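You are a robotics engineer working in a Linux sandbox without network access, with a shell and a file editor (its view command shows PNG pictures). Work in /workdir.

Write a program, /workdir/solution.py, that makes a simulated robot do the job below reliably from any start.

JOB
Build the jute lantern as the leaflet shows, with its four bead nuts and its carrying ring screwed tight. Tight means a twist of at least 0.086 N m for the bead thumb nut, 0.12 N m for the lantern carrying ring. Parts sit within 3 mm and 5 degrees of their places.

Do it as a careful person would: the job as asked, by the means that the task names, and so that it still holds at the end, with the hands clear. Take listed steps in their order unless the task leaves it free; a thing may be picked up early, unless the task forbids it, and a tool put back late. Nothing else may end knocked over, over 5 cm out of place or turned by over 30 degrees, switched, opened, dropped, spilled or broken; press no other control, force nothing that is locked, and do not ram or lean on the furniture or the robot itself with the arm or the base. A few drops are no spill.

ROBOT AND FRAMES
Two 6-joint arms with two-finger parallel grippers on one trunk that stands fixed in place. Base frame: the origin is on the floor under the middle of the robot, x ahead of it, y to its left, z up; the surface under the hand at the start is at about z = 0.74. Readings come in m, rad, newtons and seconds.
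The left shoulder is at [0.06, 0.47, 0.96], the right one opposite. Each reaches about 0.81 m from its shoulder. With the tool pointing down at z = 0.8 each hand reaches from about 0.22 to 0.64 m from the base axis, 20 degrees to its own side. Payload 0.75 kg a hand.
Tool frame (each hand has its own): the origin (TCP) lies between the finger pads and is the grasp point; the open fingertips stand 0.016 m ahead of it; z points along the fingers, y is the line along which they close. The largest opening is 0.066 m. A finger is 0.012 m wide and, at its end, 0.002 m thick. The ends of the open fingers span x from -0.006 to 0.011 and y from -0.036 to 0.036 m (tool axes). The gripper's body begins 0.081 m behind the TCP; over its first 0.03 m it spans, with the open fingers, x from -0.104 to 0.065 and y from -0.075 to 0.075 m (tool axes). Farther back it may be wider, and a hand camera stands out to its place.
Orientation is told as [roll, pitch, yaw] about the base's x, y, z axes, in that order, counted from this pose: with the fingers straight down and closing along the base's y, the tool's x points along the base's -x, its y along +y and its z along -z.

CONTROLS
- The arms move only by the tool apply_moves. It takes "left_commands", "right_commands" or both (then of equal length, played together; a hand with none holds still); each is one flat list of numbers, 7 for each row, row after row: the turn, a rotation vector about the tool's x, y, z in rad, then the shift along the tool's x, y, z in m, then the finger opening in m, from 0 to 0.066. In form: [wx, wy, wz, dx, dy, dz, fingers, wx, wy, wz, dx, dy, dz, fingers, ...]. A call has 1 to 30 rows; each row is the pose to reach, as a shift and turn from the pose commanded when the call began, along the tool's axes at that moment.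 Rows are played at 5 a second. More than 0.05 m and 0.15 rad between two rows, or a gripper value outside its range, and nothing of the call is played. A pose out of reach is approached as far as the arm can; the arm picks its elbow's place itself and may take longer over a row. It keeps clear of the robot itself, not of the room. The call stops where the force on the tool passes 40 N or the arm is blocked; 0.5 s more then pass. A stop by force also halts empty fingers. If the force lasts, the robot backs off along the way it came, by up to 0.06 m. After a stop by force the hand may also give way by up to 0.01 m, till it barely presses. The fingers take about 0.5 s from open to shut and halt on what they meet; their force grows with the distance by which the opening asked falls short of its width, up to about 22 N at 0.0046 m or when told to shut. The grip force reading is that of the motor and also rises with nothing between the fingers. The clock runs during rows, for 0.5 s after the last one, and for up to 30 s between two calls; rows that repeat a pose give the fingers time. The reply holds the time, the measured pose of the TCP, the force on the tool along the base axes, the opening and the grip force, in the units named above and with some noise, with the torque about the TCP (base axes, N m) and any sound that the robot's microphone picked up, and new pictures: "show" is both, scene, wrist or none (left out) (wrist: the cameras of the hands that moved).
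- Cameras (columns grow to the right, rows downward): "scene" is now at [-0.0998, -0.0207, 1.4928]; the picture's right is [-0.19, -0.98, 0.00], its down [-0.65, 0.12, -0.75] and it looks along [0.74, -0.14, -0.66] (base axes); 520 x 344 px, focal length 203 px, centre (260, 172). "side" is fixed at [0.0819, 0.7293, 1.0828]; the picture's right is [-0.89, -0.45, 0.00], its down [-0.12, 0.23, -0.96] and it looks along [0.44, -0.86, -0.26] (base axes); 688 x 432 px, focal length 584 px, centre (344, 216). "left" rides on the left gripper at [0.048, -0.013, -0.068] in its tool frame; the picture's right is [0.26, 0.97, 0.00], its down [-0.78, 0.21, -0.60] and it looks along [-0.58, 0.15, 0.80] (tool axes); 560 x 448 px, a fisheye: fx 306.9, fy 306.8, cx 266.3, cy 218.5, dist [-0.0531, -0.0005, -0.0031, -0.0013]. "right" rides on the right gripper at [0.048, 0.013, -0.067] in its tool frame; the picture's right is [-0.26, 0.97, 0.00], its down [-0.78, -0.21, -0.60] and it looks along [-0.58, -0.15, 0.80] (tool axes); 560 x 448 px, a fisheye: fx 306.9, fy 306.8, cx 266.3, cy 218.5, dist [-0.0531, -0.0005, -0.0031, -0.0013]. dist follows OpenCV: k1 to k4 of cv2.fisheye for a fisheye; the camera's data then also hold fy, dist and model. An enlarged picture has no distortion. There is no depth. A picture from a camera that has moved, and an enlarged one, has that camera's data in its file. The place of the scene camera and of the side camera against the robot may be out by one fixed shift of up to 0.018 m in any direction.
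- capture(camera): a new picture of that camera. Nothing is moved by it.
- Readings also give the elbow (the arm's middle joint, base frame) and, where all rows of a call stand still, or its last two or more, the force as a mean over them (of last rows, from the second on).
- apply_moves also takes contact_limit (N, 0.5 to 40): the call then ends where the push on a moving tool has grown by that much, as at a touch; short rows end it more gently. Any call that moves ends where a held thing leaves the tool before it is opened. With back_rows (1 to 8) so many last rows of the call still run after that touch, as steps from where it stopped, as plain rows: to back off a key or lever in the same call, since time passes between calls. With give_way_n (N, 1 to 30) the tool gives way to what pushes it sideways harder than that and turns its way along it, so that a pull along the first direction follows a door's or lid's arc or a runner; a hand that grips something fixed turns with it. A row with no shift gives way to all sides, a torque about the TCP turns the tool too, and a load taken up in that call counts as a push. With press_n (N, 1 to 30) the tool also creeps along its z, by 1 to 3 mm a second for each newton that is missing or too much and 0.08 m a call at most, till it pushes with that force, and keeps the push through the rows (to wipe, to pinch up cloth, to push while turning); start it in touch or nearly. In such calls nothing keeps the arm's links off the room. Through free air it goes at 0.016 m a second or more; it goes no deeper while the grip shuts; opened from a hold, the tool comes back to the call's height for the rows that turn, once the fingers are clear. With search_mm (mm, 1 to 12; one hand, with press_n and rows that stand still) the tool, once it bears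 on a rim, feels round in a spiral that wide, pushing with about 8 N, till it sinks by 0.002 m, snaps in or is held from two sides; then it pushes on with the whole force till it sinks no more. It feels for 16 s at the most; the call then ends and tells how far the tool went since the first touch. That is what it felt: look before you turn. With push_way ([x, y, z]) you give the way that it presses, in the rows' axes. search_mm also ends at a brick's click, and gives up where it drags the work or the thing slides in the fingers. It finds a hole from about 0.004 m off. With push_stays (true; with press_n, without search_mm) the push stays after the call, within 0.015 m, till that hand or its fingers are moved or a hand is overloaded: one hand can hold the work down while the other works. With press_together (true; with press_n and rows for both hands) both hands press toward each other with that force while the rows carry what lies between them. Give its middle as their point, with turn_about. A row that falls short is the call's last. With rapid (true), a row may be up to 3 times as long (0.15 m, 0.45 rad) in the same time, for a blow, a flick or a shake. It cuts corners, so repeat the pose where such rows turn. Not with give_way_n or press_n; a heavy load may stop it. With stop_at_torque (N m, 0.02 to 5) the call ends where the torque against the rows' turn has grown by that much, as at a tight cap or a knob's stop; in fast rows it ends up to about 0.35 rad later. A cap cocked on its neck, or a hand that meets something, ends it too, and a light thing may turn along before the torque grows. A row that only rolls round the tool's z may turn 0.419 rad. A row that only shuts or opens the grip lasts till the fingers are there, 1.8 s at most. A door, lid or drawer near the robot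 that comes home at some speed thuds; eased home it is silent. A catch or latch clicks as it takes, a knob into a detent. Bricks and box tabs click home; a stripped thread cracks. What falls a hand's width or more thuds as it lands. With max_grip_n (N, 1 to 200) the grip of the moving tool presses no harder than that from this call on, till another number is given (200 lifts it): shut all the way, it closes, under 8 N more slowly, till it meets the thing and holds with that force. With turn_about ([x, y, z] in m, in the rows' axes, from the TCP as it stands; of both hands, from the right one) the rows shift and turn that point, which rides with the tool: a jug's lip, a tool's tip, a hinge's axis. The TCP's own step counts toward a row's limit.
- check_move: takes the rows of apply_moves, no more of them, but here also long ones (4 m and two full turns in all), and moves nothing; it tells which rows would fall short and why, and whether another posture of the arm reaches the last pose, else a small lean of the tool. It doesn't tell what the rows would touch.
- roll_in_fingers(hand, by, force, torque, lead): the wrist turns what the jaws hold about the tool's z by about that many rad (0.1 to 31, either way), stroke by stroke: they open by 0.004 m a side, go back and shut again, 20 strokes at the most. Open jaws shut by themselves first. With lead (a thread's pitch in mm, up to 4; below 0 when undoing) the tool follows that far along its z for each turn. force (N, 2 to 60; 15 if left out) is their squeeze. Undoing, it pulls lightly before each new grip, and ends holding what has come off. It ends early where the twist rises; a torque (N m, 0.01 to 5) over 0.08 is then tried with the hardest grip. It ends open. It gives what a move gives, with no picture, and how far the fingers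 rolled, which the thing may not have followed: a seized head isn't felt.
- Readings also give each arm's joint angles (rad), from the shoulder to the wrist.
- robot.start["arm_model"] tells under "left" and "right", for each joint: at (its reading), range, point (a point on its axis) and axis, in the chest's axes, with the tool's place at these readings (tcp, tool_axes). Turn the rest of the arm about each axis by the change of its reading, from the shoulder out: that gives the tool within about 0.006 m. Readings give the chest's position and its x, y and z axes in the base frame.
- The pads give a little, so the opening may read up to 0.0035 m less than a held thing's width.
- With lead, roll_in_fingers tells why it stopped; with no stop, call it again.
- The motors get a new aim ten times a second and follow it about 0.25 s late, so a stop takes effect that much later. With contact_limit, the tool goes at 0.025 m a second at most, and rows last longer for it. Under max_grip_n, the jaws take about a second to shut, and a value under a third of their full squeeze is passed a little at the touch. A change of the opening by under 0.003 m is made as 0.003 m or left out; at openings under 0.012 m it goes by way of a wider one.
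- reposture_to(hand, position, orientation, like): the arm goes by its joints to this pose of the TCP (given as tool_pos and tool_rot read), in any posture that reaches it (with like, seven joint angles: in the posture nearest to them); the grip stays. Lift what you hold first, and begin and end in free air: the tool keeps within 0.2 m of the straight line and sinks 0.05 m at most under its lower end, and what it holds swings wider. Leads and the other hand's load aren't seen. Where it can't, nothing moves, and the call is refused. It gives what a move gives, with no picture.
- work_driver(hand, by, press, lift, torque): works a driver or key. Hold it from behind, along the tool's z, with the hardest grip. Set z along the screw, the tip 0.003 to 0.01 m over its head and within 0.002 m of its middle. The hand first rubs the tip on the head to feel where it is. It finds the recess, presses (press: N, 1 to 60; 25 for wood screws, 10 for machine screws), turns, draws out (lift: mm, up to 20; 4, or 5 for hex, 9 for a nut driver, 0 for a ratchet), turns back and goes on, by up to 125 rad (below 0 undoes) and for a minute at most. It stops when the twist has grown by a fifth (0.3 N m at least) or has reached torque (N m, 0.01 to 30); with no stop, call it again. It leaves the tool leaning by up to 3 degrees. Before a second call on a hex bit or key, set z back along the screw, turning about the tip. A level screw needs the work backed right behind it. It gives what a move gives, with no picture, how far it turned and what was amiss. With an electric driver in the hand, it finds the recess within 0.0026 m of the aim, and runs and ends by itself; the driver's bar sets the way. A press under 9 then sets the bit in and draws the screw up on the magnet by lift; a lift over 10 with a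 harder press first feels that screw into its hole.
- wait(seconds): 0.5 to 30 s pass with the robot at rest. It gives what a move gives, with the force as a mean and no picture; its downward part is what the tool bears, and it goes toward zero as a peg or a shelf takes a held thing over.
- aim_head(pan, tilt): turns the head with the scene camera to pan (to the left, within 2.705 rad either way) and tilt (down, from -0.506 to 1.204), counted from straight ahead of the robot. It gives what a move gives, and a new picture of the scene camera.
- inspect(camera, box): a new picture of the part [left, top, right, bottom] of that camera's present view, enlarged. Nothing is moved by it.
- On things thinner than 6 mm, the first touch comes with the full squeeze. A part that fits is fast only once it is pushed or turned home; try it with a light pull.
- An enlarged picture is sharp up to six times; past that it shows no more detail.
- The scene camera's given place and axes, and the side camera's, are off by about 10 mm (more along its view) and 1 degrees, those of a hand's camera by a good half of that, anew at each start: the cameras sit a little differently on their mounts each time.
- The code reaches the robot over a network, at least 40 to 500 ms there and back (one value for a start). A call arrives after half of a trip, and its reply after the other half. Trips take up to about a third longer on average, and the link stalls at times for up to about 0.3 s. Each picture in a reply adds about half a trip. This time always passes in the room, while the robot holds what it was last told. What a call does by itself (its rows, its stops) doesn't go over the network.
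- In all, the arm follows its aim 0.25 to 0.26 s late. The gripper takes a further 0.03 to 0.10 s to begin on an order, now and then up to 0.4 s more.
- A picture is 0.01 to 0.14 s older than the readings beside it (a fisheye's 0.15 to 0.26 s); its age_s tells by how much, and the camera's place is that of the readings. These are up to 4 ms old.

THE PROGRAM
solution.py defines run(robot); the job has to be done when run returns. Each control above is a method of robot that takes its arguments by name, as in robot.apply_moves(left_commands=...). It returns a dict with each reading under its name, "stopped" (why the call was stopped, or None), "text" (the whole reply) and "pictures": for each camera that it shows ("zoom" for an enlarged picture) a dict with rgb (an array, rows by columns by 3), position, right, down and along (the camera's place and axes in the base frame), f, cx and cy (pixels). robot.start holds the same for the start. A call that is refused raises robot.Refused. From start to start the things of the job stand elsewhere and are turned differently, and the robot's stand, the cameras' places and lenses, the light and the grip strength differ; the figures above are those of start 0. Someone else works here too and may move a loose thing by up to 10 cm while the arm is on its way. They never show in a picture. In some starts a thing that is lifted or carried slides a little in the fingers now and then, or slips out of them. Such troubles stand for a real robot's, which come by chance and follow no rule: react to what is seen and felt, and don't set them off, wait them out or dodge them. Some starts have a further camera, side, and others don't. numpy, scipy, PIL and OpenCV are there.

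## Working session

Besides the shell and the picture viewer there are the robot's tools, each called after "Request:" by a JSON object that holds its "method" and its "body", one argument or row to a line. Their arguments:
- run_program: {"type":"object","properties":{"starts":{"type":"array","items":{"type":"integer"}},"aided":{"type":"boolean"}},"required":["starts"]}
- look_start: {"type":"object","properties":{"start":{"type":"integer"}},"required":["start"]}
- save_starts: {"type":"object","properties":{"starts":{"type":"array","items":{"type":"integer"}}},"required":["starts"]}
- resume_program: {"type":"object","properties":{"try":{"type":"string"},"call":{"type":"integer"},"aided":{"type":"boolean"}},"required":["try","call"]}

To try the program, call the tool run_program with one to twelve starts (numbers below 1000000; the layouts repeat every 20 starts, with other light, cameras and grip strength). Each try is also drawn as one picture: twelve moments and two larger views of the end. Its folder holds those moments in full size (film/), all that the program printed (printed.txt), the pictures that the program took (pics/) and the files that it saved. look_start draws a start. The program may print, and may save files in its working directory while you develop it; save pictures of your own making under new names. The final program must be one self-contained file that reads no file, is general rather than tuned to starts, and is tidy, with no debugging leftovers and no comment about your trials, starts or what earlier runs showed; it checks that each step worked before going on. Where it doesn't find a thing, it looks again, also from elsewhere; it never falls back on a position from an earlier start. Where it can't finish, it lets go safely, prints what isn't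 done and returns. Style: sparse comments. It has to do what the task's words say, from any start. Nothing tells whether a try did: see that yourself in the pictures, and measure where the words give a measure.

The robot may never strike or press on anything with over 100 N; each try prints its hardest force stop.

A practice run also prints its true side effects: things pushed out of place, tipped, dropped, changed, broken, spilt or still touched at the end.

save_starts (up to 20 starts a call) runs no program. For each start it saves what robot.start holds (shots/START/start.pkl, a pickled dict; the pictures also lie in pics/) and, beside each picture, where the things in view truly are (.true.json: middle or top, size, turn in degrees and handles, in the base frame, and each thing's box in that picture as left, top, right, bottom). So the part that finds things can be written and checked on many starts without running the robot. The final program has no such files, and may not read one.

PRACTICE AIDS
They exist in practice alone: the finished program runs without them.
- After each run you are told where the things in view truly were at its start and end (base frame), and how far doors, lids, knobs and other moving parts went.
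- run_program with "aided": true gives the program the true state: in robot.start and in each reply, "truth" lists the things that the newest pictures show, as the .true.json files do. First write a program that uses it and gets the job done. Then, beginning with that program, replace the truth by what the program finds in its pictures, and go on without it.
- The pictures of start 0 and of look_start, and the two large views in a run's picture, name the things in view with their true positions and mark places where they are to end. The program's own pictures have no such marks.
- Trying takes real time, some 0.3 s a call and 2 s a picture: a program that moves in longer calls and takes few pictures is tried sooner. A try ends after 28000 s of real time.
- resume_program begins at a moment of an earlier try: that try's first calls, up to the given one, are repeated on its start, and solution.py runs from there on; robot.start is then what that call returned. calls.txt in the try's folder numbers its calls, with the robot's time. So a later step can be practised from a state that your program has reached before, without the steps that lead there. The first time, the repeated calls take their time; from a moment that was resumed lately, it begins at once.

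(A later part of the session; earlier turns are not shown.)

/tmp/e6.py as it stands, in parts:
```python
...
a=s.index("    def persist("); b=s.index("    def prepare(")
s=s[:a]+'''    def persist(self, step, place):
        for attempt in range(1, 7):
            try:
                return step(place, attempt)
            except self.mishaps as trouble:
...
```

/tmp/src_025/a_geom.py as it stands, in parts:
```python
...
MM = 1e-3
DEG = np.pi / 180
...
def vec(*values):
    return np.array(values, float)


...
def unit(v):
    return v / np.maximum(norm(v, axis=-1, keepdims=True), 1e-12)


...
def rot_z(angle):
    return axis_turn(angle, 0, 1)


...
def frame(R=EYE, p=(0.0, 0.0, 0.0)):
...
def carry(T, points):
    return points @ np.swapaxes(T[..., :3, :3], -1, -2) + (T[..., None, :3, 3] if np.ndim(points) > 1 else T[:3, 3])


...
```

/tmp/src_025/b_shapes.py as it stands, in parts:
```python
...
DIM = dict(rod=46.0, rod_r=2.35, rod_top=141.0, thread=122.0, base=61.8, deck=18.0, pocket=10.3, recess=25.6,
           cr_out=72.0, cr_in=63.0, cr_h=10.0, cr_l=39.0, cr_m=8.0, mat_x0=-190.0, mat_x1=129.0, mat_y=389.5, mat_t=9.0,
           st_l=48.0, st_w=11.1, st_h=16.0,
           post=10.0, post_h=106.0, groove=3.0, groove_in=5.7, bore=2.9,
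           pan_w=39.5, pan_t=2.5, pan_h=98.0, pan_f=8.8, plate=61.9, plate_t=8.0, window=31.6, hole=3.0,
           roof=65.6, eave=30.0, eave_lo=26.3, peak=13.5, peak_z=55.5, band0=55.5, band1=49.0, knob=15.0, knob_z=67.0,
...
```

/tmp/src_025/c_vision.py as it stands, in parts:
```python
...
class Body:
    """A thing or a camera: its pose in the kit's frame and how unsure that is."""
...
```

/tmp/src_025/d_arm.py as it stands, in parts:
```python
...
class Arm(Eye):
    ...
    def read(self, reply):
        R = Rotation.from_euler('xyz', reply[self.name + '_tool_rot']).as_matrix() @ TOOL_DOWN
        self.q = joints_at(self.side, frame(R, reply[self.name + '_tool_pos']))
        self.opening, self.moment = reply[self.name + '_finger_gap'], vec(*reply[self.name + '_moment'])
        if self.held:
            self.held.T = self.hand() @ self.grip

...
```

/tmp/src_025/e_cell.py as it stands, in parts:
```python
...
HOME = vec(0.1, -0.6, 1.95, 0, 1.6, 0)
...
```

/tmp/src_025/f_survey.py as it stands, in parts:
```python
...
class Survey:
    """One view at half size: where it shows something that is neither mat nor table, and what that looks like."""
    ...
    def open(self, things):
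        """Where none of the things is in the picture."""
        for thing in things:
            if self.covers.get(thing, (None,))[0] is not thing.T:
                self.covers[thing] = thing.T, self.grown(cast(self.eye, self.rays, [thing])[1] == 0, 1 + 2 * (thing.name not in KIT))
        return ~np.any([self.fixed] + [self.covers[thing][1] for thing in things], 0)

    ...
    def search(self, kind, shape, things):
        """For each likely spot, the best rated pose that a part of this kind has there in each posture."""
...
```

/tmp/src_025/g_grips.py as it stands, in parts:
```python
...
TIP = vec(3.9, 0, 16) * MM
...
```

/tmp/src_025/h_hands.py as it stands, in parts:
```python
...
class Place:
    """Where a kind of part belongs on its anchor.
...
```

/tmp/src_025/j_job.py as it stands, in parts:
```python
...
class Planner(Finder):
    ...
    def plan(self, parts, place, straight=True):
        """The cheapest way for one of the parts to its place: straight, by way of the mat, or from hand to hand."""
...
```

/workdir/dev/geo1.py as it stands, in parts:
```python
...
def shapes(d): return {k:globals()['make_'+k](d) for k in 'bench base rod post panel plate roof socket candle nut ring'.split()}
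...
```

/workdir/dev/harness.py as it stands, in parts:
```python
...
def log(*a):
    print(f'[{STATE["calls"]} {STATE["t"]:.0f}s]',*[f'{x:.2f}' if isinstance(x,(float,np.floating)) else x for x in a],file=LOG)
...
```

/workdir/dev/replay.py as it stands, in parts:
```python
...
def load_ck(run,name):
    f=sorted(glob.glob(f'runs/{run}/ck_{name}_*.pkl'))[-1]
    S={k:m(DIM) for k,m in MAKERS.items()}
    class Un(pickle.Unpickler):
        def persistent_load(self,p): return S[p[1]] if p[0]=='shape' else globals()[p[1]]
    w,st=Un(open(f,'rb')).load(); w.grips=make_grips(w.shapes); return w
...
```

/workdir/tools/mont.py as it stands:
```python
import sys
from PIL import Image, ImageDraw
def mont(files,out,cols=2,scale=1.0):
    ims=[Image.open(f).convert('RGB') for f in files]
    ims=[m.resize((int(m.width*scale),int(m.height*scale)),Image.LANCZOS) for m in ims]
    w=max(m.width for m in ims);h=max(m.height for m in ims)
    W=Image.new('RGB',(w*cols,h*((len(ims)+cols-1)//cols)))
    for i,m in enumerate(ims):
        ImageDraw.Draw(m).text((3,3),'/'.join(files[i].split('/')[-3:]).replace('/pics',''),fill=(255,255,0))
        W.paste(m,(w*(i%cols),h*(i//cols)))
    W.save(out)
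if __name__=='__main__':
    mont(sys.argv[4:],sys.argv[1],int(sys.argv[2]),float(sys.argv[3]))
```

```bash
cd /workdir; for x in 023_start128 024_start142 025_start170 021_start107; do echo == $x; grep -v "^\S* \S* look" runs/$x/log.txt | grep -m1 -B6 -A7 "STOPPED.*left the tool" | cut -c1-160; done
```

```text
== 023_start128
[1171 2108s]    turn 4.00 twist 0.08 False gap 19.2 F 18.5 f [ -8.5 -12.8  -0.1] m [ 0.23 -0.1   0.1 ] lag [  7.19 -15.12   6.56  -8.12   1.3   12.09]
[1173 2112s] STROKE turns 5.79 height 0.13 tight False felt 0 over 0.00
[1177 2118s] shut gap 19.5 F 17.7 f [18.9 11.6  0.4] m [-0.12  0.08  0.12]
[1178 2121s]    turn 4.00 twist -0.23 False gap 19.2 F 19.6 f [-3.5 -4.6  4.3] m [-0.08 -0.11  0.15] lag [  2.05 -22.48  29.91  -4.9  -14.45  21.59]
[1180 2126s] STROKE turns 5.98 height 0.00 tight False felt 0 over 0.00
[1184 2131s] shut gap 19.0 F 17.8 f [8.  5.8 0.4] m [-0.13  0.13  0.13]
[1185 2134s] STOPPED stopped in row 6 (right hand): the held thing left the tool; the commanded pose is now the measured one
[1186 2135s]    turn 39.59 twist -0.04 True gap 0.0 F 3.5 f [12.3  9.4  2.3] m [-0.12  0.11  0.02] lag [ -3.24 -43.73   3.55   6.97  -7.55 -10.26]
[1191 2139s]     nut 0.66/103 p[ 47.29  46.66 133.57] lean[ 0.01 -0.05] yaw-4.1 d [ 0.05  0.02 -8.25  0.73 -0.9  -0.43]
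[1191 2139s] STROKE turns 6.07 height -0.42 tight True felt 0 over 0.00
[1195 2146s] shut gap 19.5 F 17.1 f [-17.1 -10.1   1.6] m [ 0.1  -0.14 -0.05]
[1196 2147s]    turn 60.41 twist -0.13 False gap 19.8 F 18.3 f [18.3  9.6 -2.4] m [-0.02  0.14  0.23] lag [  2.73 -56.92  -5.86 -11.64  -1.53  27.92]
[1197 2148s]    turn 48.95 twist -0.07 False gap 20.0 F 18.8 f [16.4 10.2 -2.1] m [-0.02  0.2   0.19] lag [  3.79 -61.61   6.86  -7.13 -15.21  17.32]
[1198 2150s]    turn 37.49 twist 0.05 False gap 19.8 F 17.8 f [14.3  9.9 -2.9] m [-0.04  0.22  0.04] lag [  4.59 -55.85  -5.34 -12.92  -0.72  14.03]
== 024_start142
[1843 3026s] STEP 16 ring
[1853 3051s] GONE ring [ 143.57 -363.13    4.5 ] 1.00 0.99
[1854 3051s] FOUND ring 0.73 0.57 1.00 p[ 144.14 -362.88    3.08] lean[ 43.88 -34.77] yaw50.5
[1854 3051s] EXAMINED ring p[ 141.92 -363.19    5.69] lean[ 44.04 -34.68] yaw49.8
[1854 3051s] PLAN ring 5.38 pick right
[1857 3060s]     ring 0.68/206 p[ 142.56 -364.34    4.38] lean[ 43.57 -35.03] yaw-130.6 d [ 0.55  0.42 -0.61  0.65 -1.15 -1.3 ]
[1862 3068s] STOPPED stopped in row 2 (right hand): the held thing left the tool; the commanded pose is now the measured one
[1863 3069s] TROUBLE Stopped('the right arm was stopped in row 2 (right hand): the held thing left the tool; the commanded pose is now the measured one')
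[1876 3093s] GONE ring [ 142.56 -364.34    4.38] 1.00 1.00
[1877 3093s] FOUND ring 0.73 0.60 1.00 p[ 145.02 -360.4     2.72] lean[ 43.73 -34.97] yaw53.0
[1877 3093s] EXAMINED ring p[ 142.45 -360.85    5.53] lean[ 43.84 -34.81] yaw51.4
[1877 3093s] PLAN ring 5.60 pick right
[1881 3106s]     ring 0.70/231 p[ 142.91 -361.37    4.93] lean[ 44.03 -34.8 ] yaw52.0 d [-0.1  -0.81  0.04  0.45 -0.52 -0.6 ]
[1889 3117s] grip ring 39.00 39.60 [ 0.03 -0.46  0.22  1.69  0.38  1.72]
== 025_start170
[405 727s] PLAN roof 0.02 pick right
[407 735s]     roof 0.86/322 p[  34.84 -190.32    0.11] lean[ 0.04 -0.05] yaw-89.9 d [-0.14 -0.06  0.03  0.08 -0.01 -0.43]
[411 744s] grip roof 27.00 30.00 [ 0.05 -0.13 -0.19  1.15  1.07  1.  ]
[412 747s] squash gap 24.4 F 6.0 f [-0.7  0.1 -5.2] m [ 0.   -0.2   0.01]
[413 747s]     roof 0.82/347 p[  37.62 -189.76   38.29] lean[-0.5  -0.25] yaw-89.6 d [ 0.16 -0.3   0.36  0.49  0.47  0.86]
[413 747s] PLAN roof 0.01 insert right
[414 751s] STOPPED stopped in row 9 (right hand): the held thing left the tool; the commanded pose is now the measured one
[414 751s] TEXT heard: thud
[415 752s] TROUBLE Stopped('the right arm was stopped in row 9 (right hand): the held thing left the tool; the commanded pose is now the measured one')
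[423 766s] FOUND roof 0.80 0.84 1.00 p[  40.33 -173.46   -0.16] lean[-0.09 -0.09] yaw5.3
[426 774s] GONE roof [  40.33 -173.46   -0.16] 0.85 1.00
[426 774s] FOUND roof 0.86 0.85 0.85 p[  39.35 -173.41    0.68] lean[ 0.13 -0.12] yaw5.2
[426 774s] EXAMINED roof p[  39.37 -173.27    0.75] lean[ 0.12 -0.1 ] yaw5.2
[426 774s] PLAN roof 0.02 pick right
== 021_start107
[810 1433s] STEP 10 plate
[816 1454s] PLAN plate 0.36 pick right
[819 1466s]     plate 0.77/232 p[ 35.   190.15   7.99] lean[0.14 0.12] yaw90.2 d [-0.15 -0.26  0.14  0.11  0.05 -0.47]
[825 1475s] grip plate 28.80 30.30 [ 0.22 -0.22  0.08  0.85  0.57 -0.49]
[827 1478s]     plate 0.77/199 p[ 38.5  190.31  45.28] lean[-1.06 -0.18] yaw89.7 d [ 0.37 -0.87 -0.32  0.29  0.88 -0.12]
[827 1478s] PLAN plate 0.11 insert right
[828 1482s] STOPPED stopped in row 6 (right hand): the held thing left the tool; the commanded pose is now the measured one
[828 1482s] TROUBLE Stopped('the right arm was stopped in row 6 (right hand): the held thing left the tool; the commanded pose is now the measured one')
[837 1496s] FOUND plate 0.83 0.83 0.81 p[ 31.09 193.08   8.33] lean[ 0.42 -0.13] yaw-0.7
[837 1496s] PLAN plate 0.33 pick right
[840 1510s]     plate 0.79/230 p[ 31.14 192.94   8.1 ] lean[ 0.29 -0.02] yaw179.3 d [-0.12 -0.13 -0.06  0.05 -0.14 -0.23]
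[848 1523s] grip plate 0.00 30.30 [ 0.55 -0.89 -0.05  3.37  2.24  8.57]
[848 1523s] TROUBLE Trouble('the grip missed the plate')
[856 1539s] PLAN plate 0.33 pick right
```

```bash
cd /workdir; awk '/STEP 2 post/{f=1} /STEP 3/{f=0} f' runs/025_start141/log.txt | grep -E "insert post|PLAN|grip|TROUBLE|PLACED|look" | sed -E 's/ (r|l|s)\[[^]]*\]//g' | cut -c1-140 | awk '/look/{l=$3" "$4" "$5" "$6" "$7" "$8" "$9; next} {print $0, "|", l}' | head -60
```

```text
[197 369s] PLAN post 2.73 pick left | look32 q=0.73 base [-0.02 -0.71 -0.83] 0.0s
[197 369s] PLAN post 2.73 pick left | look32 q=0.73 base [-0.02 -0.71 -0.83] 0.0s
[206 390s] grip post 26.90 28.30 [-0.01 -0.1  -0.06  0.1   0.45 -1.54] | look33 q=0.75 base [-0.02 -0.71 -0.83] 0.1s
[208 393s] PLAN post 2.88 insert left | look34 q=0.71 base [-0.01 -0.71 -0.83] 0.1s
[219 408s] insert post h 137.31 due inf misses 0 [-0.2   0.26 12.67  1.33  0.67] [ 0.06  0.   -0.01] | look36 q=0.77 base [-0.02 -0.77 -0.85] 0.3s
[229 423s] insert post h 124.27 due 127.00 misses 0 [-0.07  0.11  0.22  0.01 -0.47] [ 0.14  0.12 -0.04] | look37 q=0.77 base [-0.03 -0.78 -0.86] 0.2s
[241 431s] insert post h 103.31 due 106.00 misses 0 [  2.7    3.16 -10.67  -1.25   2.13] [ 0.19  0.14 -0.01] | look39 q=0.76 base [-0.07 -0.74 -0.84] 0.4s
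[243 440s] insert post h 78.38 due 83.91 misses 0 [-0.23 -1.25 -0.6   0.12 -0.35] [0.08 0.16 0.01] | look40 q=0.75 base [-0.06 -0.71 -0.83] 0.1s
[245 444s] insert post h 52.87 due 58.48 misses 0 [-0.31  0.95 -0.07  0.52 -0.03] [ 0.26  0.2  -0.06] | look41 q=0.58 base [-0.05 -0.7 -0.83] 0.1s
[248 448s] insert post h 24.64 due 32.93 misses 0 [-1.98 -3.57 -0.57  2.27 -1.8 ] [0.07 0.14 0.  ] | look43 q=0.72 base [-0.02 -0.57 -0.81] 0.1s
[262 458s] insert post h 7.62 due 4.00 misses 0 [ 0.57  3.77  3.2  -0.66 -0.15] [ 0.09  0.29 -0.03] | look45 q=0.52 base [-0.02 -0.1 -0.72] 0.4s
[276 473s] insert post h 6.53 due 6.16 misses 1 [ 0.39  0.48  1.6  -2.55  0.16] [0.02 0.08 0.04] | look47 q=0.66 base [-0.36 1.91 -0.63] 0.4s
[292 489s] insert post h 8.00 due 4.53 misses 2 [ 0.58  2.8  -3.04 -2.43 -0.15] [ 0.02  0.37 -0.12] | look49 q=0.57 base [ 0.28 1.75 -0.78]
[308 506s] insert post h 7.15 due 6.38 misses 3 [ 0.61  1.36  1.92 -2.51 -0.01] [-0.16  0.52 -0.15] | look51 q=0.59 base [ 0.3 1.32 -0.58]
[324 522s] insert post h 6.98 due 5.28 misses 4 [ 0.64  1.87  3.46 -2.33  0.66] [-0.08  0.28  0.  ] | look53 q=0.57 base [ 0.3 1.28 -0.55]
[340 539s] insert post h 7.21 due 5.20 misses 5 [ 0.87  2.53 -2.58 -2.2   0.19] [-0.21  0.29  0.13] | look55 q=0.55 base [ 0.36 1.58 -0.69]
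[356 556s] insert post h 7.31 due 5.55 misses 6 [ 0.25  1.5   1.66 -4.87  1.45] [0.02 0.39 0.02] | look57 q=0.63 base [-0.33 3.12 -0.58] 0.4s
[372 573s] insert post h 8.52 due 5.45 misses 7 [ 1.12  3.11  4.7  -3.08  1.3 ] [0.03 0.39 0.06] | look59 q=0.55 base [ 0.39 1.75 -0.64]
[388 590s] insert post h 8.20 due 6.98 misses 8 [ 0.92  3.4  -3.82 -2.41  1.02] [-0.17  0.39  0.08] | look61 q=0.55 base [ 0.41 1.86 -0.83]
[404 607s] insert post h 10.23 due 6.69 misses 9 [ 1.03  1.89  1.87 -2.99  1.24] [-0.15  0.48 -0.02] | look63 q=0.58 base [ 0.25 1.83 -0.28]
[420 623s] insert post h 11.12 due 8.48 misses 10 [ 1.5   2.14  3.15 -2.99  1.54] [ 0.01  0.44 -0.02] | look65 q=0.56 base [ 0.33 1.96 -0.54]
[436 640s] insert post h 16.22 due 9.46 misses 11 [ 0.92  2.43 -3.62 -1.71  0.97] [-0.01  0.47  0.03] | look67 q=0.57 base [ 0.41 1.88 -0.33]
[452 656s] insert post h 21.12 due 14.55 misses 12 [ 1.82  1.52  1.18 -1.17  2.32] [-0.36  0.24 -0.07] | look69 q=0.57 base [ 0.17 1.62 -0.65]
[454 664s] TROUBLE Trouble('the left arm does not reach that far') | look69 q=0.57 base [ 0.17 1.62 -0.65]
[457 672s] PLAN post inf None None | look70 q=0.75 base [-0.12 1.14 -0.34] 0.0s
[457 672s] PLAN post inf None None | look70 q=0.75 base [-0.12 1.14 -0.34] 0.0s
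[474 713s] PLAN post 2.91 pick left | look73 q=0.78 base [-0.2 1.26 -0.43] 0.1s
[483 735s] grip post 19.00 28.30 [-0.32 -0.2   0.33  0.96  0.45  0.38] | look74 q=0.74 base [-0.18 1.27 -0.44] 0.1s
[483 735s] TROUBLE Trouble('the grip missed the post') | look74 q=0.74 base [-0.18 1.27 -0.44] 0.1s
[491 750s] PLAN post 2.97 pick left | look76 q=0.74 base [-0.02 1.53 -0.36] 0.0s
[491 750s] PLAN post 2.97 pick left | look76 q=0.74 base [-0.02 1.53 -0.36] 0.0s
[494 761s] TROUBLE Trouble('the post is not where it was') | look77 q=0.75 base [-0.09 1.41 -0.37] 0.1s
[500 771s] PLAN post 3.13 pick left | look79 q=0.74 base [-0.05 1.51 -0.42] 0.0s
[500 771s] PLAN post 3.13 pick left | look79 q=0.74 base [-0.05 1.51 -0.42] 0.0s
[510 797s] grip post 26.90 28.30 [ 0.7  -0.48 -0.24  0.11 -0.99 -2.03] | look80 q=0.76 base [ 0.1 1.29 -0.49]
[512 800s] PLAN post 3.66 insert left | look81 q=0.76 base [ 0.06 1.19 -0.44]
[519 816s] insert post h 140.89 due inf misses 0 [0.98 0.68 0.52 2.36 5.88] [ 0.1   0.21 -0.01] | look82 q=0.72 base [-0.04 1.11 -0.53] 0.2s
[529 827s] insert post h 127.47 due 127.00 misses 0 [-0.37 -1.06  0.09  3.64  2.48] [ 0.18  0.16 -0.01] | look83 q=0.73 base [-0.03 1.11 -0.48] 0.2s
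[541 841s] insert post h 125.05 due 127.00 misses 1 [ 0.05 -0.44  1.94  0.58 -0.  ] [ 0.1   0.18 -0.02] | look84 q=0.72 base [-0.02 1.09 -0.42] 0.2s
[551 852s] insert post h 106.35 due 106.00 misses 0 [ 0.05 -0.22  0.23  0.85  0.07] [ 0.2   0.22 -0.01] | look85 q=0.73 base [-0.01 1.09 -0.39] 0.2s
[563 866s] insert post h 100.79 due 106.00 misses 1 [ 0.04 -0.01  2.3  -0.36  0.74] [0.11 0.12 0.  ] | look86 q=0.73 base [ 0.21 1.05 -0.26]
[565 872s] insert post h 73.34 due 80.79 misses 0 [-0.11  0.02  0.02  0.68 -0.07] [0.15 0.13 0.01] | look87 q=0.81 base [ 0.21 1.07 -0.25]
[567 876s] insert post h 44.82 due 53.34 misses 0 [-0.15 -0.63 -0.36 -0.15 -0.44] [0.14 0.06 0.01] | look88 q=0.77 base [ 0.2 1.04 -0.26]
[572 880s] insert post h 13.90 due 24.82 misses 0 [-0.11  0.37 -0.03 -0.55  0.58] [0.12 0.13 0.01] | look89 q=0.69 base [ 0.34 0.61 -0.17]
[582 891s] insert post h 4.43 due 4.00 misses 0 [ 0.27  0.03  0.22  0.99 -0.29] [ 0.12  0.28 -0.07] | look90 q=0.68 base [ 0.32 0.63 -0.15]
[592 903s] insert post h 4.33 due 4.00 misses 1 [ 0.5   0.14  2.27  0.59 -0.17] [ 0.14  0.04 -0.04] | look91 q=0.67 base [ 0.26 0.7 -0.4
[603 915s] insert post h 0.20 due 4.00 misses 2 [-0.1   0.06 -2.1   0.6  -0.2 ] [ 0.11  0.24 -0.07] | look92 q=0.67 base [ 0.33 0.6 -0.22]
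[610 923s] PLACED post 0.79 0.14 0.27 0.08 | look93 q=0.69 base [ 0.14 0.63 -0.38]
```

```bash
cd /workdir; awk '/STEP 2 post/{f=1} /look48/{f=0} f' runs/025_start141/log.txt | grep -E "   post" | cut -c1-140; python3 tools/mont.py /tmp/a.jpg 1 0.75 runs/025_start141/looks/036.jpg runs/025_start141/looks/045.jpg; python3 -c "
from PIL import Image; print(Image.open('/tmp/a.jpg').size)"
```

```text
[200 380s]     post 0.87/150 p[-130.04  200.18   -0.08] lean[ 0.06 -0.15] yaw90.1 d [-0.09  0.28 -1.29 -0.3  -0.23 -0.04]
[208 393s]     post 0.84/195 p[-128.38  200.58   38.02] lean[-0.39  0.16] yaw90.0 d [-0.47 -0.09 -0.14  0.02 -0.4   0.25]
[215 408s]     post 0.49/568 p[ 47.5   46.72 149.39] lean[-0.06  0.37] yaw-179.0 d [-0.84 -0.67  0.93  2.15 -1.06  0.08]
[219 408s]     post 0.86/581 p[ 46.58  45.81 149.31] lean[0.25 0.23] yaw-167.4 d [ 0.16  0.36 11.68 -0.92 -0.92 -0.08]
[229 423s]     post 0.85/629 p[ 45.26  44.65 136.27] lean[0.12 0.06] yaw-179.8 d [-0.1   0.01  0.3  -0.03 -0.08  0.15]
[237 431s]     post 0.38/629 p[ 44.84  46.29 115.63] lean[ 0.92 -2.5 ] yaw178.5 d [ 2.42  0.87 -1.63 -0.5   1.13  0.55]
[241 431s]     post 0.47/672 p[ 44.07  47.23 115.3 ] lean[ 2.91 -2.99] yaw169.3 d [ 0.18  2.43 -9.14 -0.77  0.95 -0.33]
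[243 440s]     post 0.52/175 p[45.46 44.77 90.37] lean[-1.23  0.23] yaw179.3 d [-0.15 -1.28 -0.5  -0.24 -0.69  0.03]
[245 444s]     post 0.50/172 p[45.87 45.1  64.86] lean[0.97 0.3 ] yaw179.9 d [-0.05  0.09 -0.4   0.15 -0.34  0.07]
[247 448s]     post 0.49/175 p[45.51 44.83 36.26] lean[-0.39  0.34] yaw-179.9 d [-0.09 -0.6  -0.13  0.09 -0.37  0.35]
[248 448s]     post 0.46/177 p[47.72 43.38 36.62] lean[-3.52  2.  ] yaw179.4 d [-1.63 -3.15 -0.66  2.21 -1.45  0.36]
[258 458s]     post 0.38/604 p[45.91 45.49 20.01] lean[ 3.43 -1.06] yaw-177.9 d [ 1.06  3.08  1.72 -0.12 -0.18  0.39]
[262 458s]     post 0.36/597 p[45.26 45.12 19.66] lean[ 3.8  -0.46] yaw-176.8 d [-0.54  0.36  1.1  -0.65 -0.38 -0.35]
[272 473s]     post 0.41/613 p[45.85 45.34 18.65] lean[ 0.54 -0.27] yaw-178.0 d [ 0.43  0.21 -0.48  0.04  0.2   0.31]
[276 473s]     post 0.42/613 p[45.94 45.38 18.53] lean[ 0.53 -0.38] yaw-178.8 d [ 0.1  -0.01 -0.75  0.08  0.04 -0.11]
(1260, 1680)
```

View /tmp/a.jpg

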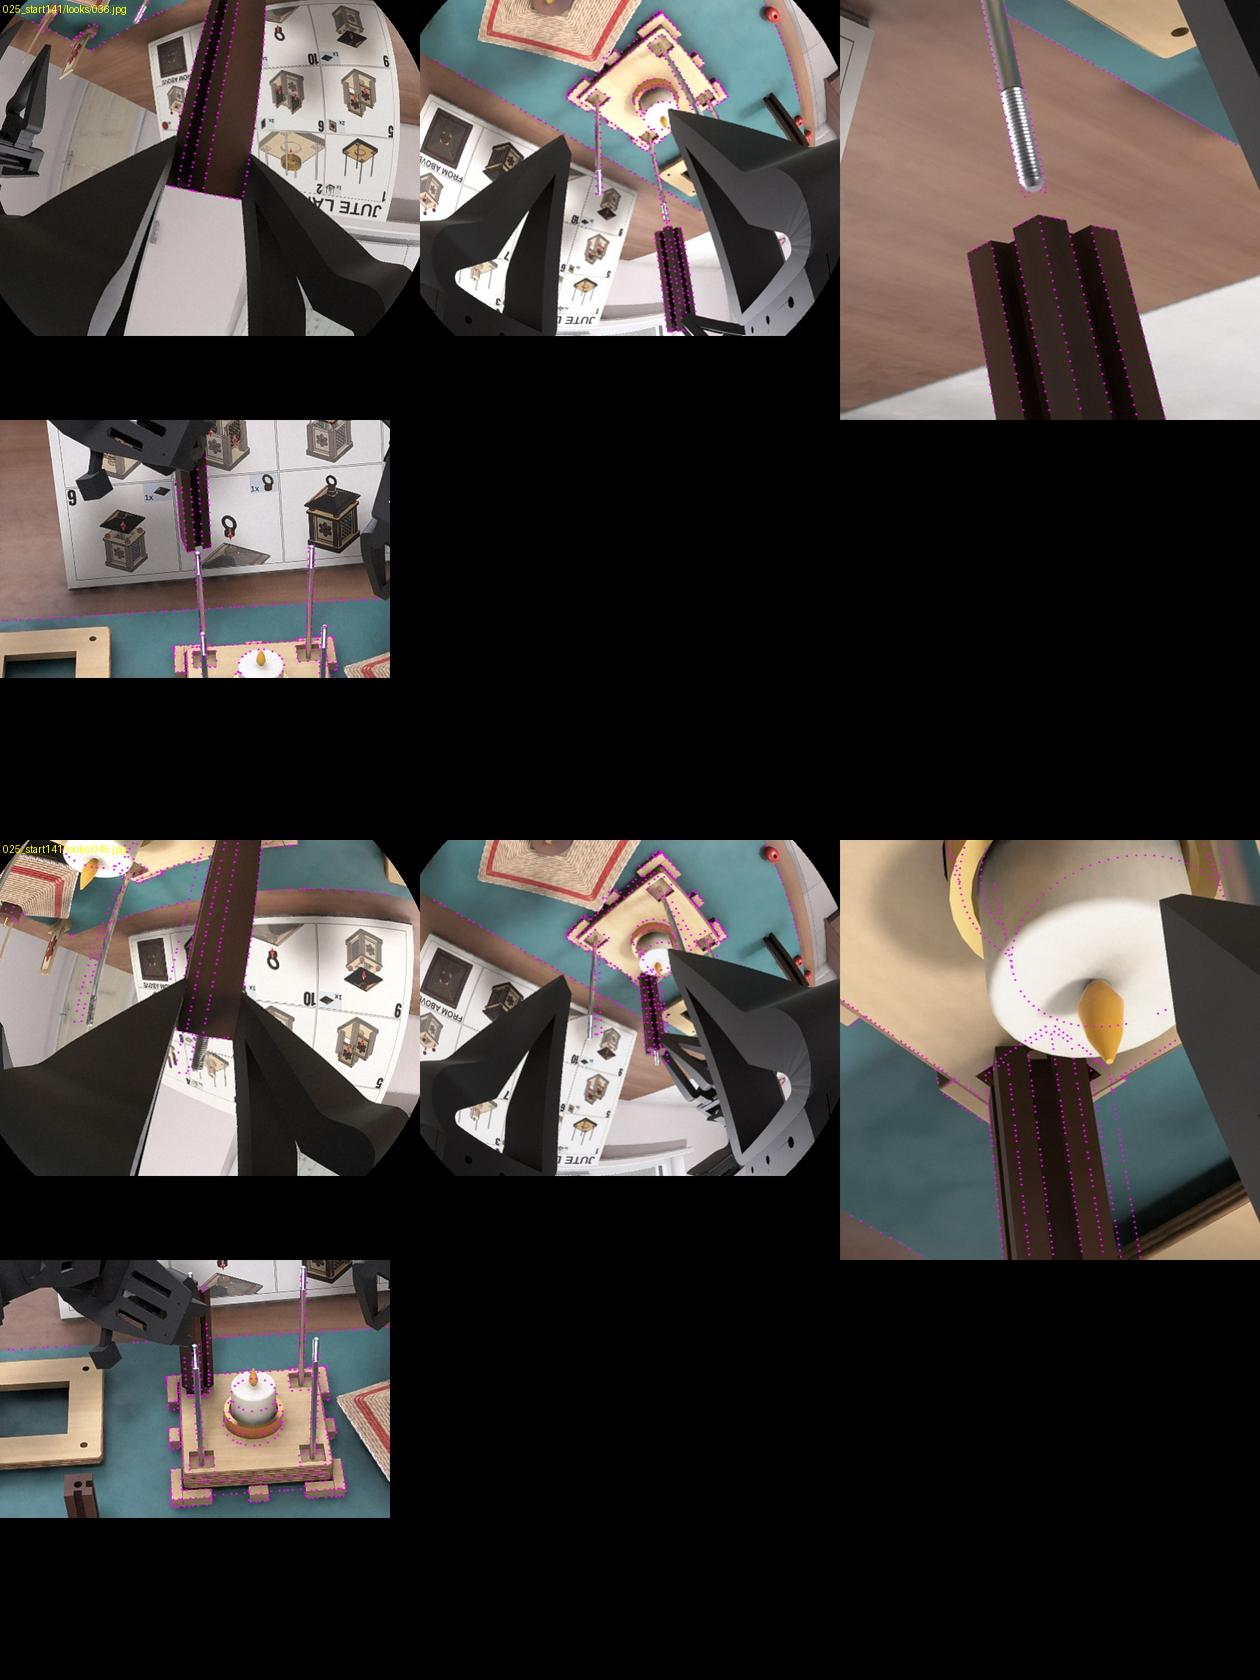

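```bash
cd /workdir; cat dev/replay.py; cat > /tmp/l2.py <<'E'
exec(open('/workdir/dev/replay.py').read())
import re
def note(*a): pass
def poses(run):
    for l in open(f'runs/{run}/log.txt'):
        m=re.search(r'EXAMINED ring p\[(.*?)\] lean\[(.*?)\] yaw(\S+)',l)
        if m:
            p=np.array(m[1].split(),float)*MM; a=np.array(m[2].split(),float)*DEG; yield p,a,float(m[3])
for run in sys.argv[1:]:
    w=load_ck('024_start162','16') if run.startswith('024') else load_ck(run,'6')
    w.overviews=[]; Survey.bare=lambda s,p,t:np.ones(len(p),bool); w.overviews=[Survey.__new__(Survey)]
    w.parts=list(w.built); roof=w.built[-1]
    place=Place('ring', roof, (0, 0, DIM['knob_z'] + 6.4), [3.6], guides=[roof], slack=1.0)
    for a in w.arms: a.q=HOME
    for p,a,yaw in list(poses(run))[:5]:
        z=vec(*a,np.sqrt(max(1-a@a,0))); out=[]
        for s in (-1,):
            zz=z*[1,1,s]; x=rot_z(yaw*DEG)[:,0]; x=unit(x-zz*(x@zz))
            ring=Body('ring',frame(np.c_[x,np.cross(zz,x),zz],p),w.shapes['ring']); w.parts.append(ring)
            c,_,act=w.plan([ring],place); w.parts.pop()
            g=act and act.args[2]
            out.append(f'{c:.2f}'+(f' w{g.width/MM:.0f} z{(act.args[3]@g.T)[:3,2]} tip{carry(act.args[3]@g.T,TIP)/MM}' if act else ''))
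        print(run,p/MM,f'{z[2]:.2f}',*out,flush=True)
E
OPENBLAS_NUM_THREADS=1 python3 /tmp/l2.py 025_start162 025_start182 024_start162
```

```text
import os,sys
os.chdir('/workdir')
exec(open('/workdir/dev/harness.py').read())
import json
from PIL import Image
def pics_of(run):
    calls=[l.split() for l in open(f'runs/{run}/calls.txt') if l[0].isdigit()]
    ns=[int(c[0]) for c in calls if c[-1] in('capture','inspect','aim_head')]
    fs=sorted([f for f in glob.glob(f'runs/{run}/pics/*.png') if not os.path.basename(f).startswith('000')],key=lambda f:int(os.path.basename(f).split('_')[0]))
    ns=ns[len(ns)-len(fs):] if len(fs)<len(ns) else ns
    return dict(zip(ns,fs))
def load_pic(f):
    d=json.load(open(f[:-4]+'.json')); d['rgb']=np.array(Image.open(f).convert('RGB')); return d
def load_ck(run,name):
    f=sorted(glob.glob(f'runs/{run}/ck_{name}_*.pkl'))[-1]
    S={k:m(DIM) for k,m in MAKERS.items()}
    class Un(pickle.Unpickler):
        def persistent_load(self,p): return S[p[1]] if p[0]=='shape' else globals()[p[1]]
    w,st=Un(open(f,'rb')).load(); w.grips=make_grips(w.shapes); return w
def set_arm(arm,pic):
    arm.q=joints_at(arm.side,given_pose(pic)@inv(arm.given_mount))
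025_start162 [ 144.09 -361.81    3.87] 0.20 5.61 w24 z[ 0.33 -0.26 -0.91] tip[ 150.06 -366.53   -0.15]
025_start162 [ 146.58 -361.04    1.16] 0.20 6.09 w24 z[ 0.32 -0.26 -0.91] tip[ 152.52 -365.78   -2.9 ]
025_start162 [ 144.31 -361.6     3.75] 0.20 5.69 w24 z[ 0.32 -0.26 -0.91] tip[ 150.26 -366.33   -0.3 ]
025_start162 [ 145.78 -361.5     2.09] 0.20 5.35 w24 z[ 0.32 -0.26 -0.91] tip[ 151.71 -366.24   -1.98]
025_start162 [ 146.07 -361.32    1.81] 0.21 5.62 w24 z[ 0.32 -0.26 -0.91] tip[ 152.   -366.06   -2.26]
025_start182 [ 143.62 -362.19    4.49] 0.21 5.27 w24 z[ 0.32 -0.25 -0.91] tip[ 149.58 -366.87    0.4 ]
025_start182 [ 143.99 -361.95    4.15] 0.20 5.43 w24 z[ 0.32 -0.26 -0.91] tip[ 149.95 -366.67    0.1 ]
025_start182 [ 144.33 -361.72    3.63] 0.20 5.76 w24 z[ 0.32 -0.26 -0.91] tip[ 150.28 -366.45   -0.42]
025_start182 [ 144.06 -361.88    4.03] 0.20 5.50 w24 z[ 0.32 -0.26 -0.91] tip[ 150.01 -366.61   -0.02]
025_start182 [ 144.45 -361.54    3.65] 0.20 5.74 w24 z[ 0.32 -0.26 -0.91] tip[ 150.39 -366.28   -0.41]
024_start162 [ 143.73 -361.84    6.24] 0.21 5.25 w24 z[ 0.41 -0.31 -0.86] tip[ 149.98 -366.67    2.31]
```

```bash
cd /workdir; cat > /tmp/re2.py <<'E'
import sys,re
for r in sys.argv[1:]:
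    L=open(f'runs/{r}/log.txt').read().split('\n'); i0=[i for i,l in enumerate(L) if 'ARC ring' in l]
    if not i0: continue
    print(r,L[i0[0]],L[-2][:40]); rows=[]; gap=tw=g2=''
    for l in L[i0[0]:]:
        if ' shut ' in l: gap=l.split()[4]; tw=''
        if '   turn' in l: m=re.search(r'twist (\S+) (\w+) gap (\S+)',l); tw+=f'{-float(m[1]):.2f}{"!" if m[2]=="True" else ""}'; g2=m[3]
        if 'STROKE' in l:
            m=re.search(r'turns (\S+) height (\S+) tight (\w+) felt (\d+) over (\S+) stroke (\S+) followed (\S+)',l)
            rows.append(f'[{m[1]} h{float(m[2]):.1f} g{gap}>{g2} T{tw} {float(m[6]):.0f}/{float(m[7]):.0f} f{m[4]}]')
    print('   ',len(rows),*rows[-13:])
E
python3 /tmp/re2.py $(cd runs; ls -d 025_*)
```

```text
025_start154 [503 854s] ARC ring right 30.00 16.00 -116.00 RuntimeError: time
    35 [5.80 h-0.0 g4.3>4.3 T0.01 10/10 f0] [5.83 h0.0 g4.6>4.6 T-0.02 10/11 f0] [5.86 h-0.0 g4.1>4.1 T-0.00 10/10 f0] [5.89 h0.5 g4.3>4.3 T0.02 10/10 f0] [5.91 h0.6 g38.9>38.9 T-0.01 10/10 f0] [5.94 h0.5 g38.9>38.9 T-0.01 10/9 f0] [5.97 h0.5 g38.9>38.9 T-0.02 10/10 f0] [5.99 h0.4 g38.9>38.9 T0.06 10/10 f0] [6.02 h0.3 g38.9>38.9 T0.06 10/9 f0] [6.05 h0.3 g38.9>38.9 T0.04 10/9 f0] [6.07 h0.2 g38.9>38.9 T0.02 10/11 f0] [6.10 h0.3 g38.9>38.9 T0.15 10/9 f0] [6.13 h-0.0 g38.9>38.9 T0.22 10/7 f1]
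025_start155 [691 1103s] ARC ring right 40.00 -348.00 -468.00 RuntimeError: time
    20 [2.07 h3.9 g4.1>4.1 T0.18 94/96 f0] [2.31 h3.3 g38.9>38.9 T0.08 88/85 f0] [2.57 h3.4 g4.1>4.1 T0.17 93/95 f0] [2.81 h2.8 g38.9>38.9 T0.09 88/86 f0] [3.07 h2.9 g4.1>4.1 T0.12 92/94 f0] [3.31 h2.5 g38.6>38.6 T0.09 88/85 f0] [3.57 h2.4 g5.2>5.2 T-0.03 93/95 f0] [3.82 h1.8 g38.9>38.9 T0.12 88/87 f0] [4.07 h1.9 g4.9>4.9 T0.15 92/93 f0] [4.32 h1.4 g38.9>38.9 T0.05 89/87 f0] [4.58 h1.5 g4.1>4.1 T0.09 92/92 f0] [4.83 h0.9 g38.9>38.9 T0.05 90/89 f0] [5.08 h0.9 g4.1>4.1 T0.05 91/93 f0]
025_start157 [650 907s] ARC ring left 40.00 -76.00 -204.00 [917 1420s] FINAL ring 0.82 0.54 -6.52 0
    34 [5.58 h0.2 g38.9>38.9 T0.09 92/93 f0] [5.75 h0.3 g4.1>4.1 T0.00 61/60 f0] [5.78 h0.3 g38.6>38.6 T0.05 10/9 f0] [5.80 h0.3 g38.9>38.9 T-0.02 10/9 f0] [5.83 h0.2 g38.9>38.9 T0.03 10/10 f0] [5.86 h0.2 g38.9>38.9 T0.00 10/9 f0] [5.89 h-0.1 g38.9>38.9 T-0.06 10/11 f0] [5.91 h-0.5 g38.9>38.9 T-0.05 10/6 f0] [5.94 h-0.4 g38.6>38.6 T0.06 10/13 f0] [5.97 h-0.1 g38.9>38.9 T0.07 10/12 f0] [5.99 h-0.0 g38.9>38.9 T0.26 10/8 f1] [6.02 h-0.3 g4.1>4.1 T0.29 10/6 f2] [6.05 h-0.1 g4.1>5.5 T0.57 10/1 f3]
025_start161 [496 692s] ARC ring right 40.00 172.00 88.00 [791 1272s] FINAL ring 0.81 0.24 -5.65 0
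    32 [4.99 h1.3 g4.1>4.1 T0.11 88/96 f0] [5.23 h0.5 g38.8>38.8 T0.04 87/86 f0] [5.47 h0.4 g4.8>4.8 T0.02 88/93 f0] [5.72 h0.3 g38.8>38.8 T0.14 88/87 f0] [5.75 h-0.1 g4.4>4.4 T0.05 12/15 f0] [5.78 h-0.1 g4.6>4.6 T-0.00 10/10 f0] [5.80 h-0.1 g4.3>4.3 T0.04 10/9 f0] [5.83 h-0.1 g4.4>4.4 T-0.05 10/11 f0] [5.86 h-0.3 g3.9>3.9 T0.02 10/10 f0] [5.89 h-0.3 g4.8>4.8 T0.04 10/10 f0] [5.91 h-0.2 g4.3>4.3 T0.26 10/9 f1] [5.94 h-0.0 g4.1>4.1 T0.23 10/15 f2] [5.97 h-0.0 g38.2>37.9 T0.25 10/3 f3]
025_start167 [726 1073s] ARC ring right 0.00 -288.00 -500.00 [933 1371s] FINAL ring 0.78 0.65 -5.62 1
    23 [5.53 h0.5 g38.7>38.7 T0.05 181/-179 f0] [5.75 h0.3 g38.9>38.9 T0.00 78/77 f0] [5.78 h0.1 g4.2>4.2 T0.05 10/10 f0] [5.80 h0.1 g4.5>4.5 T0.03 10/9 f0] [5.83 h0.1 g4.5>4.3 T0.07 10/10 f0] [5.86 h0.1 g4.3>4.3 T0.06 10/10 f0] [5.89 h0.2 g4.3>4.3 T0.01 10/10 f0] [5.91 h0.1 g4.6>4.6 T0.03 10/9 f0] [5.94 h-0.5 g4.3>4.3 T0.03 10/9 f0] [5.97 h0.2 g4.2>4.2 T0.11 10/9 f0] [5.99 h0.2 g38.7>38.7 T0.17 10/9 f0] [6.02 h0.2 g38.7>38.7 T0.23 10/8 f1] [6.05 h0.1 g38.7>38.7 T0.27 10/3 f2]
025_start168 [520 906s] ARC ring right 40.00 0.00 -108.00 [782 1471s] FINAL ring 0.86 0.60 -5.29 0
    34 [5.34 h0.7 g4.2>4.2 T0.08 92/97 f0] [5.57 h0.3 g38.7>38.7 T0.24 85/80 f0] [5.75 h-0.1 g4.0>4.0 T0.01 64/65 f0] [5.78 h-0.1 g3.9>3.9 T0.01 10/10 f0] [5.80 h0.3 g4.0>4.0 T-0.01 10/12 f0] [5.83 h0.2 g38.9>38.9 T-0.01 10/11 f0] [5.86 h-0.0 g38.7>38.7 T-0.04 10/9 f0] [5.89 h-0.1 g38.9>38.9 T0.03 10/10 f0] [5.91 h-0.1 g38.7>38.7 T-0.03 10/11 f0] [5.94 h-0.1 g38.7>38.7 T0.13 10/8 f0] [5.97 h0.0 g38.7>38.7 T0.24 10/9 f1] [5.99 h0.1 g38.7>38.5 T0.23 10/5 f2] [6.02 h0.0 g38.7>38.1 T0.12 10/0 f3]
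025_start170 [524 967s] ARC ring right 0.00 132.00 -84.00 [768 1432s] FINAL ring 0.82 0.47 -5.68 0
    28 [5.89 h0.4 g38.7>38.7 T0.05 10/10 f0] [5.91 h0.0 g38.7>38.7 T0.02 10/10 f0] [5.94 h0.4 g38.7>38.7 T0.05 10/8 f0] [5.97 h0.4 g4.2>4.2 T0.03 10/9 f0] [5.99 h0.3 g4.2>4.2 T0.04 10/10 f0] [6.02 h0.2 g4.3>4.3 T0.05 10/10 f0] [6.05 h0.3 g4.3>4.3 T0.02 10/10 f0] [6.07 h0.2 g4.3>4.3 T0.03 10/10 f0] [6.10 h0.3 g4.4>4.4 T0.07 10/10 f0] [6.13 h-0.1 g4.2>4.0 T0.12 10/8 f0] [6.16 h0.1 g4.2>4.2 T0.23 10/8 f1] [6.18 h-0.1 g4.2>4.2 T0.23 10/8 f2] [6.21 h0.0 g4.0>5.9 T0.59 10/0 f3]
025_start172 [503 654s] ARC ring right 40.00 -348.00 -468.00 [913 1346s] FINAL ring 0.81 0.41 -6.45 0
    39 [5.86 h0.5 g4.2>4.2 T0.03 10/11 f0] [5.89 h0.5 g38.8>38.8 T-0.04 10/12 f0] [5.91 h0.3 g38.8>38.8 T-0.03 10/9 f0] [5.94 h0.2 g38.8>38.8 T0.03 10/10 f0] [5.97 h0.1 g38.8>38.8 T-0.02 10/9 f0] [5.99 h-0.0 g38.8>38.8 T0.05 10/9 f0] [6.02 h0.0 g38.8>38.8 T0.00 10/10 f0] [6.05 h0.3 g38.8>38.8 T-0.08 10/10 f0] [6.07 h0.2 g38.8>38.8 T-0.00 10/9 f0] [6.10 h0.2 g38.8>38.8 T0.00 10/6 f0] [6.13 h0.2 g38.8>38.8 T0.06 10/9 f0] [6.16 h0.1 g4.2>4.2 T0.27 10/7 f1] [6.18 h-0.1 g4.6>6.1 T0.63 10/1 f2]
```

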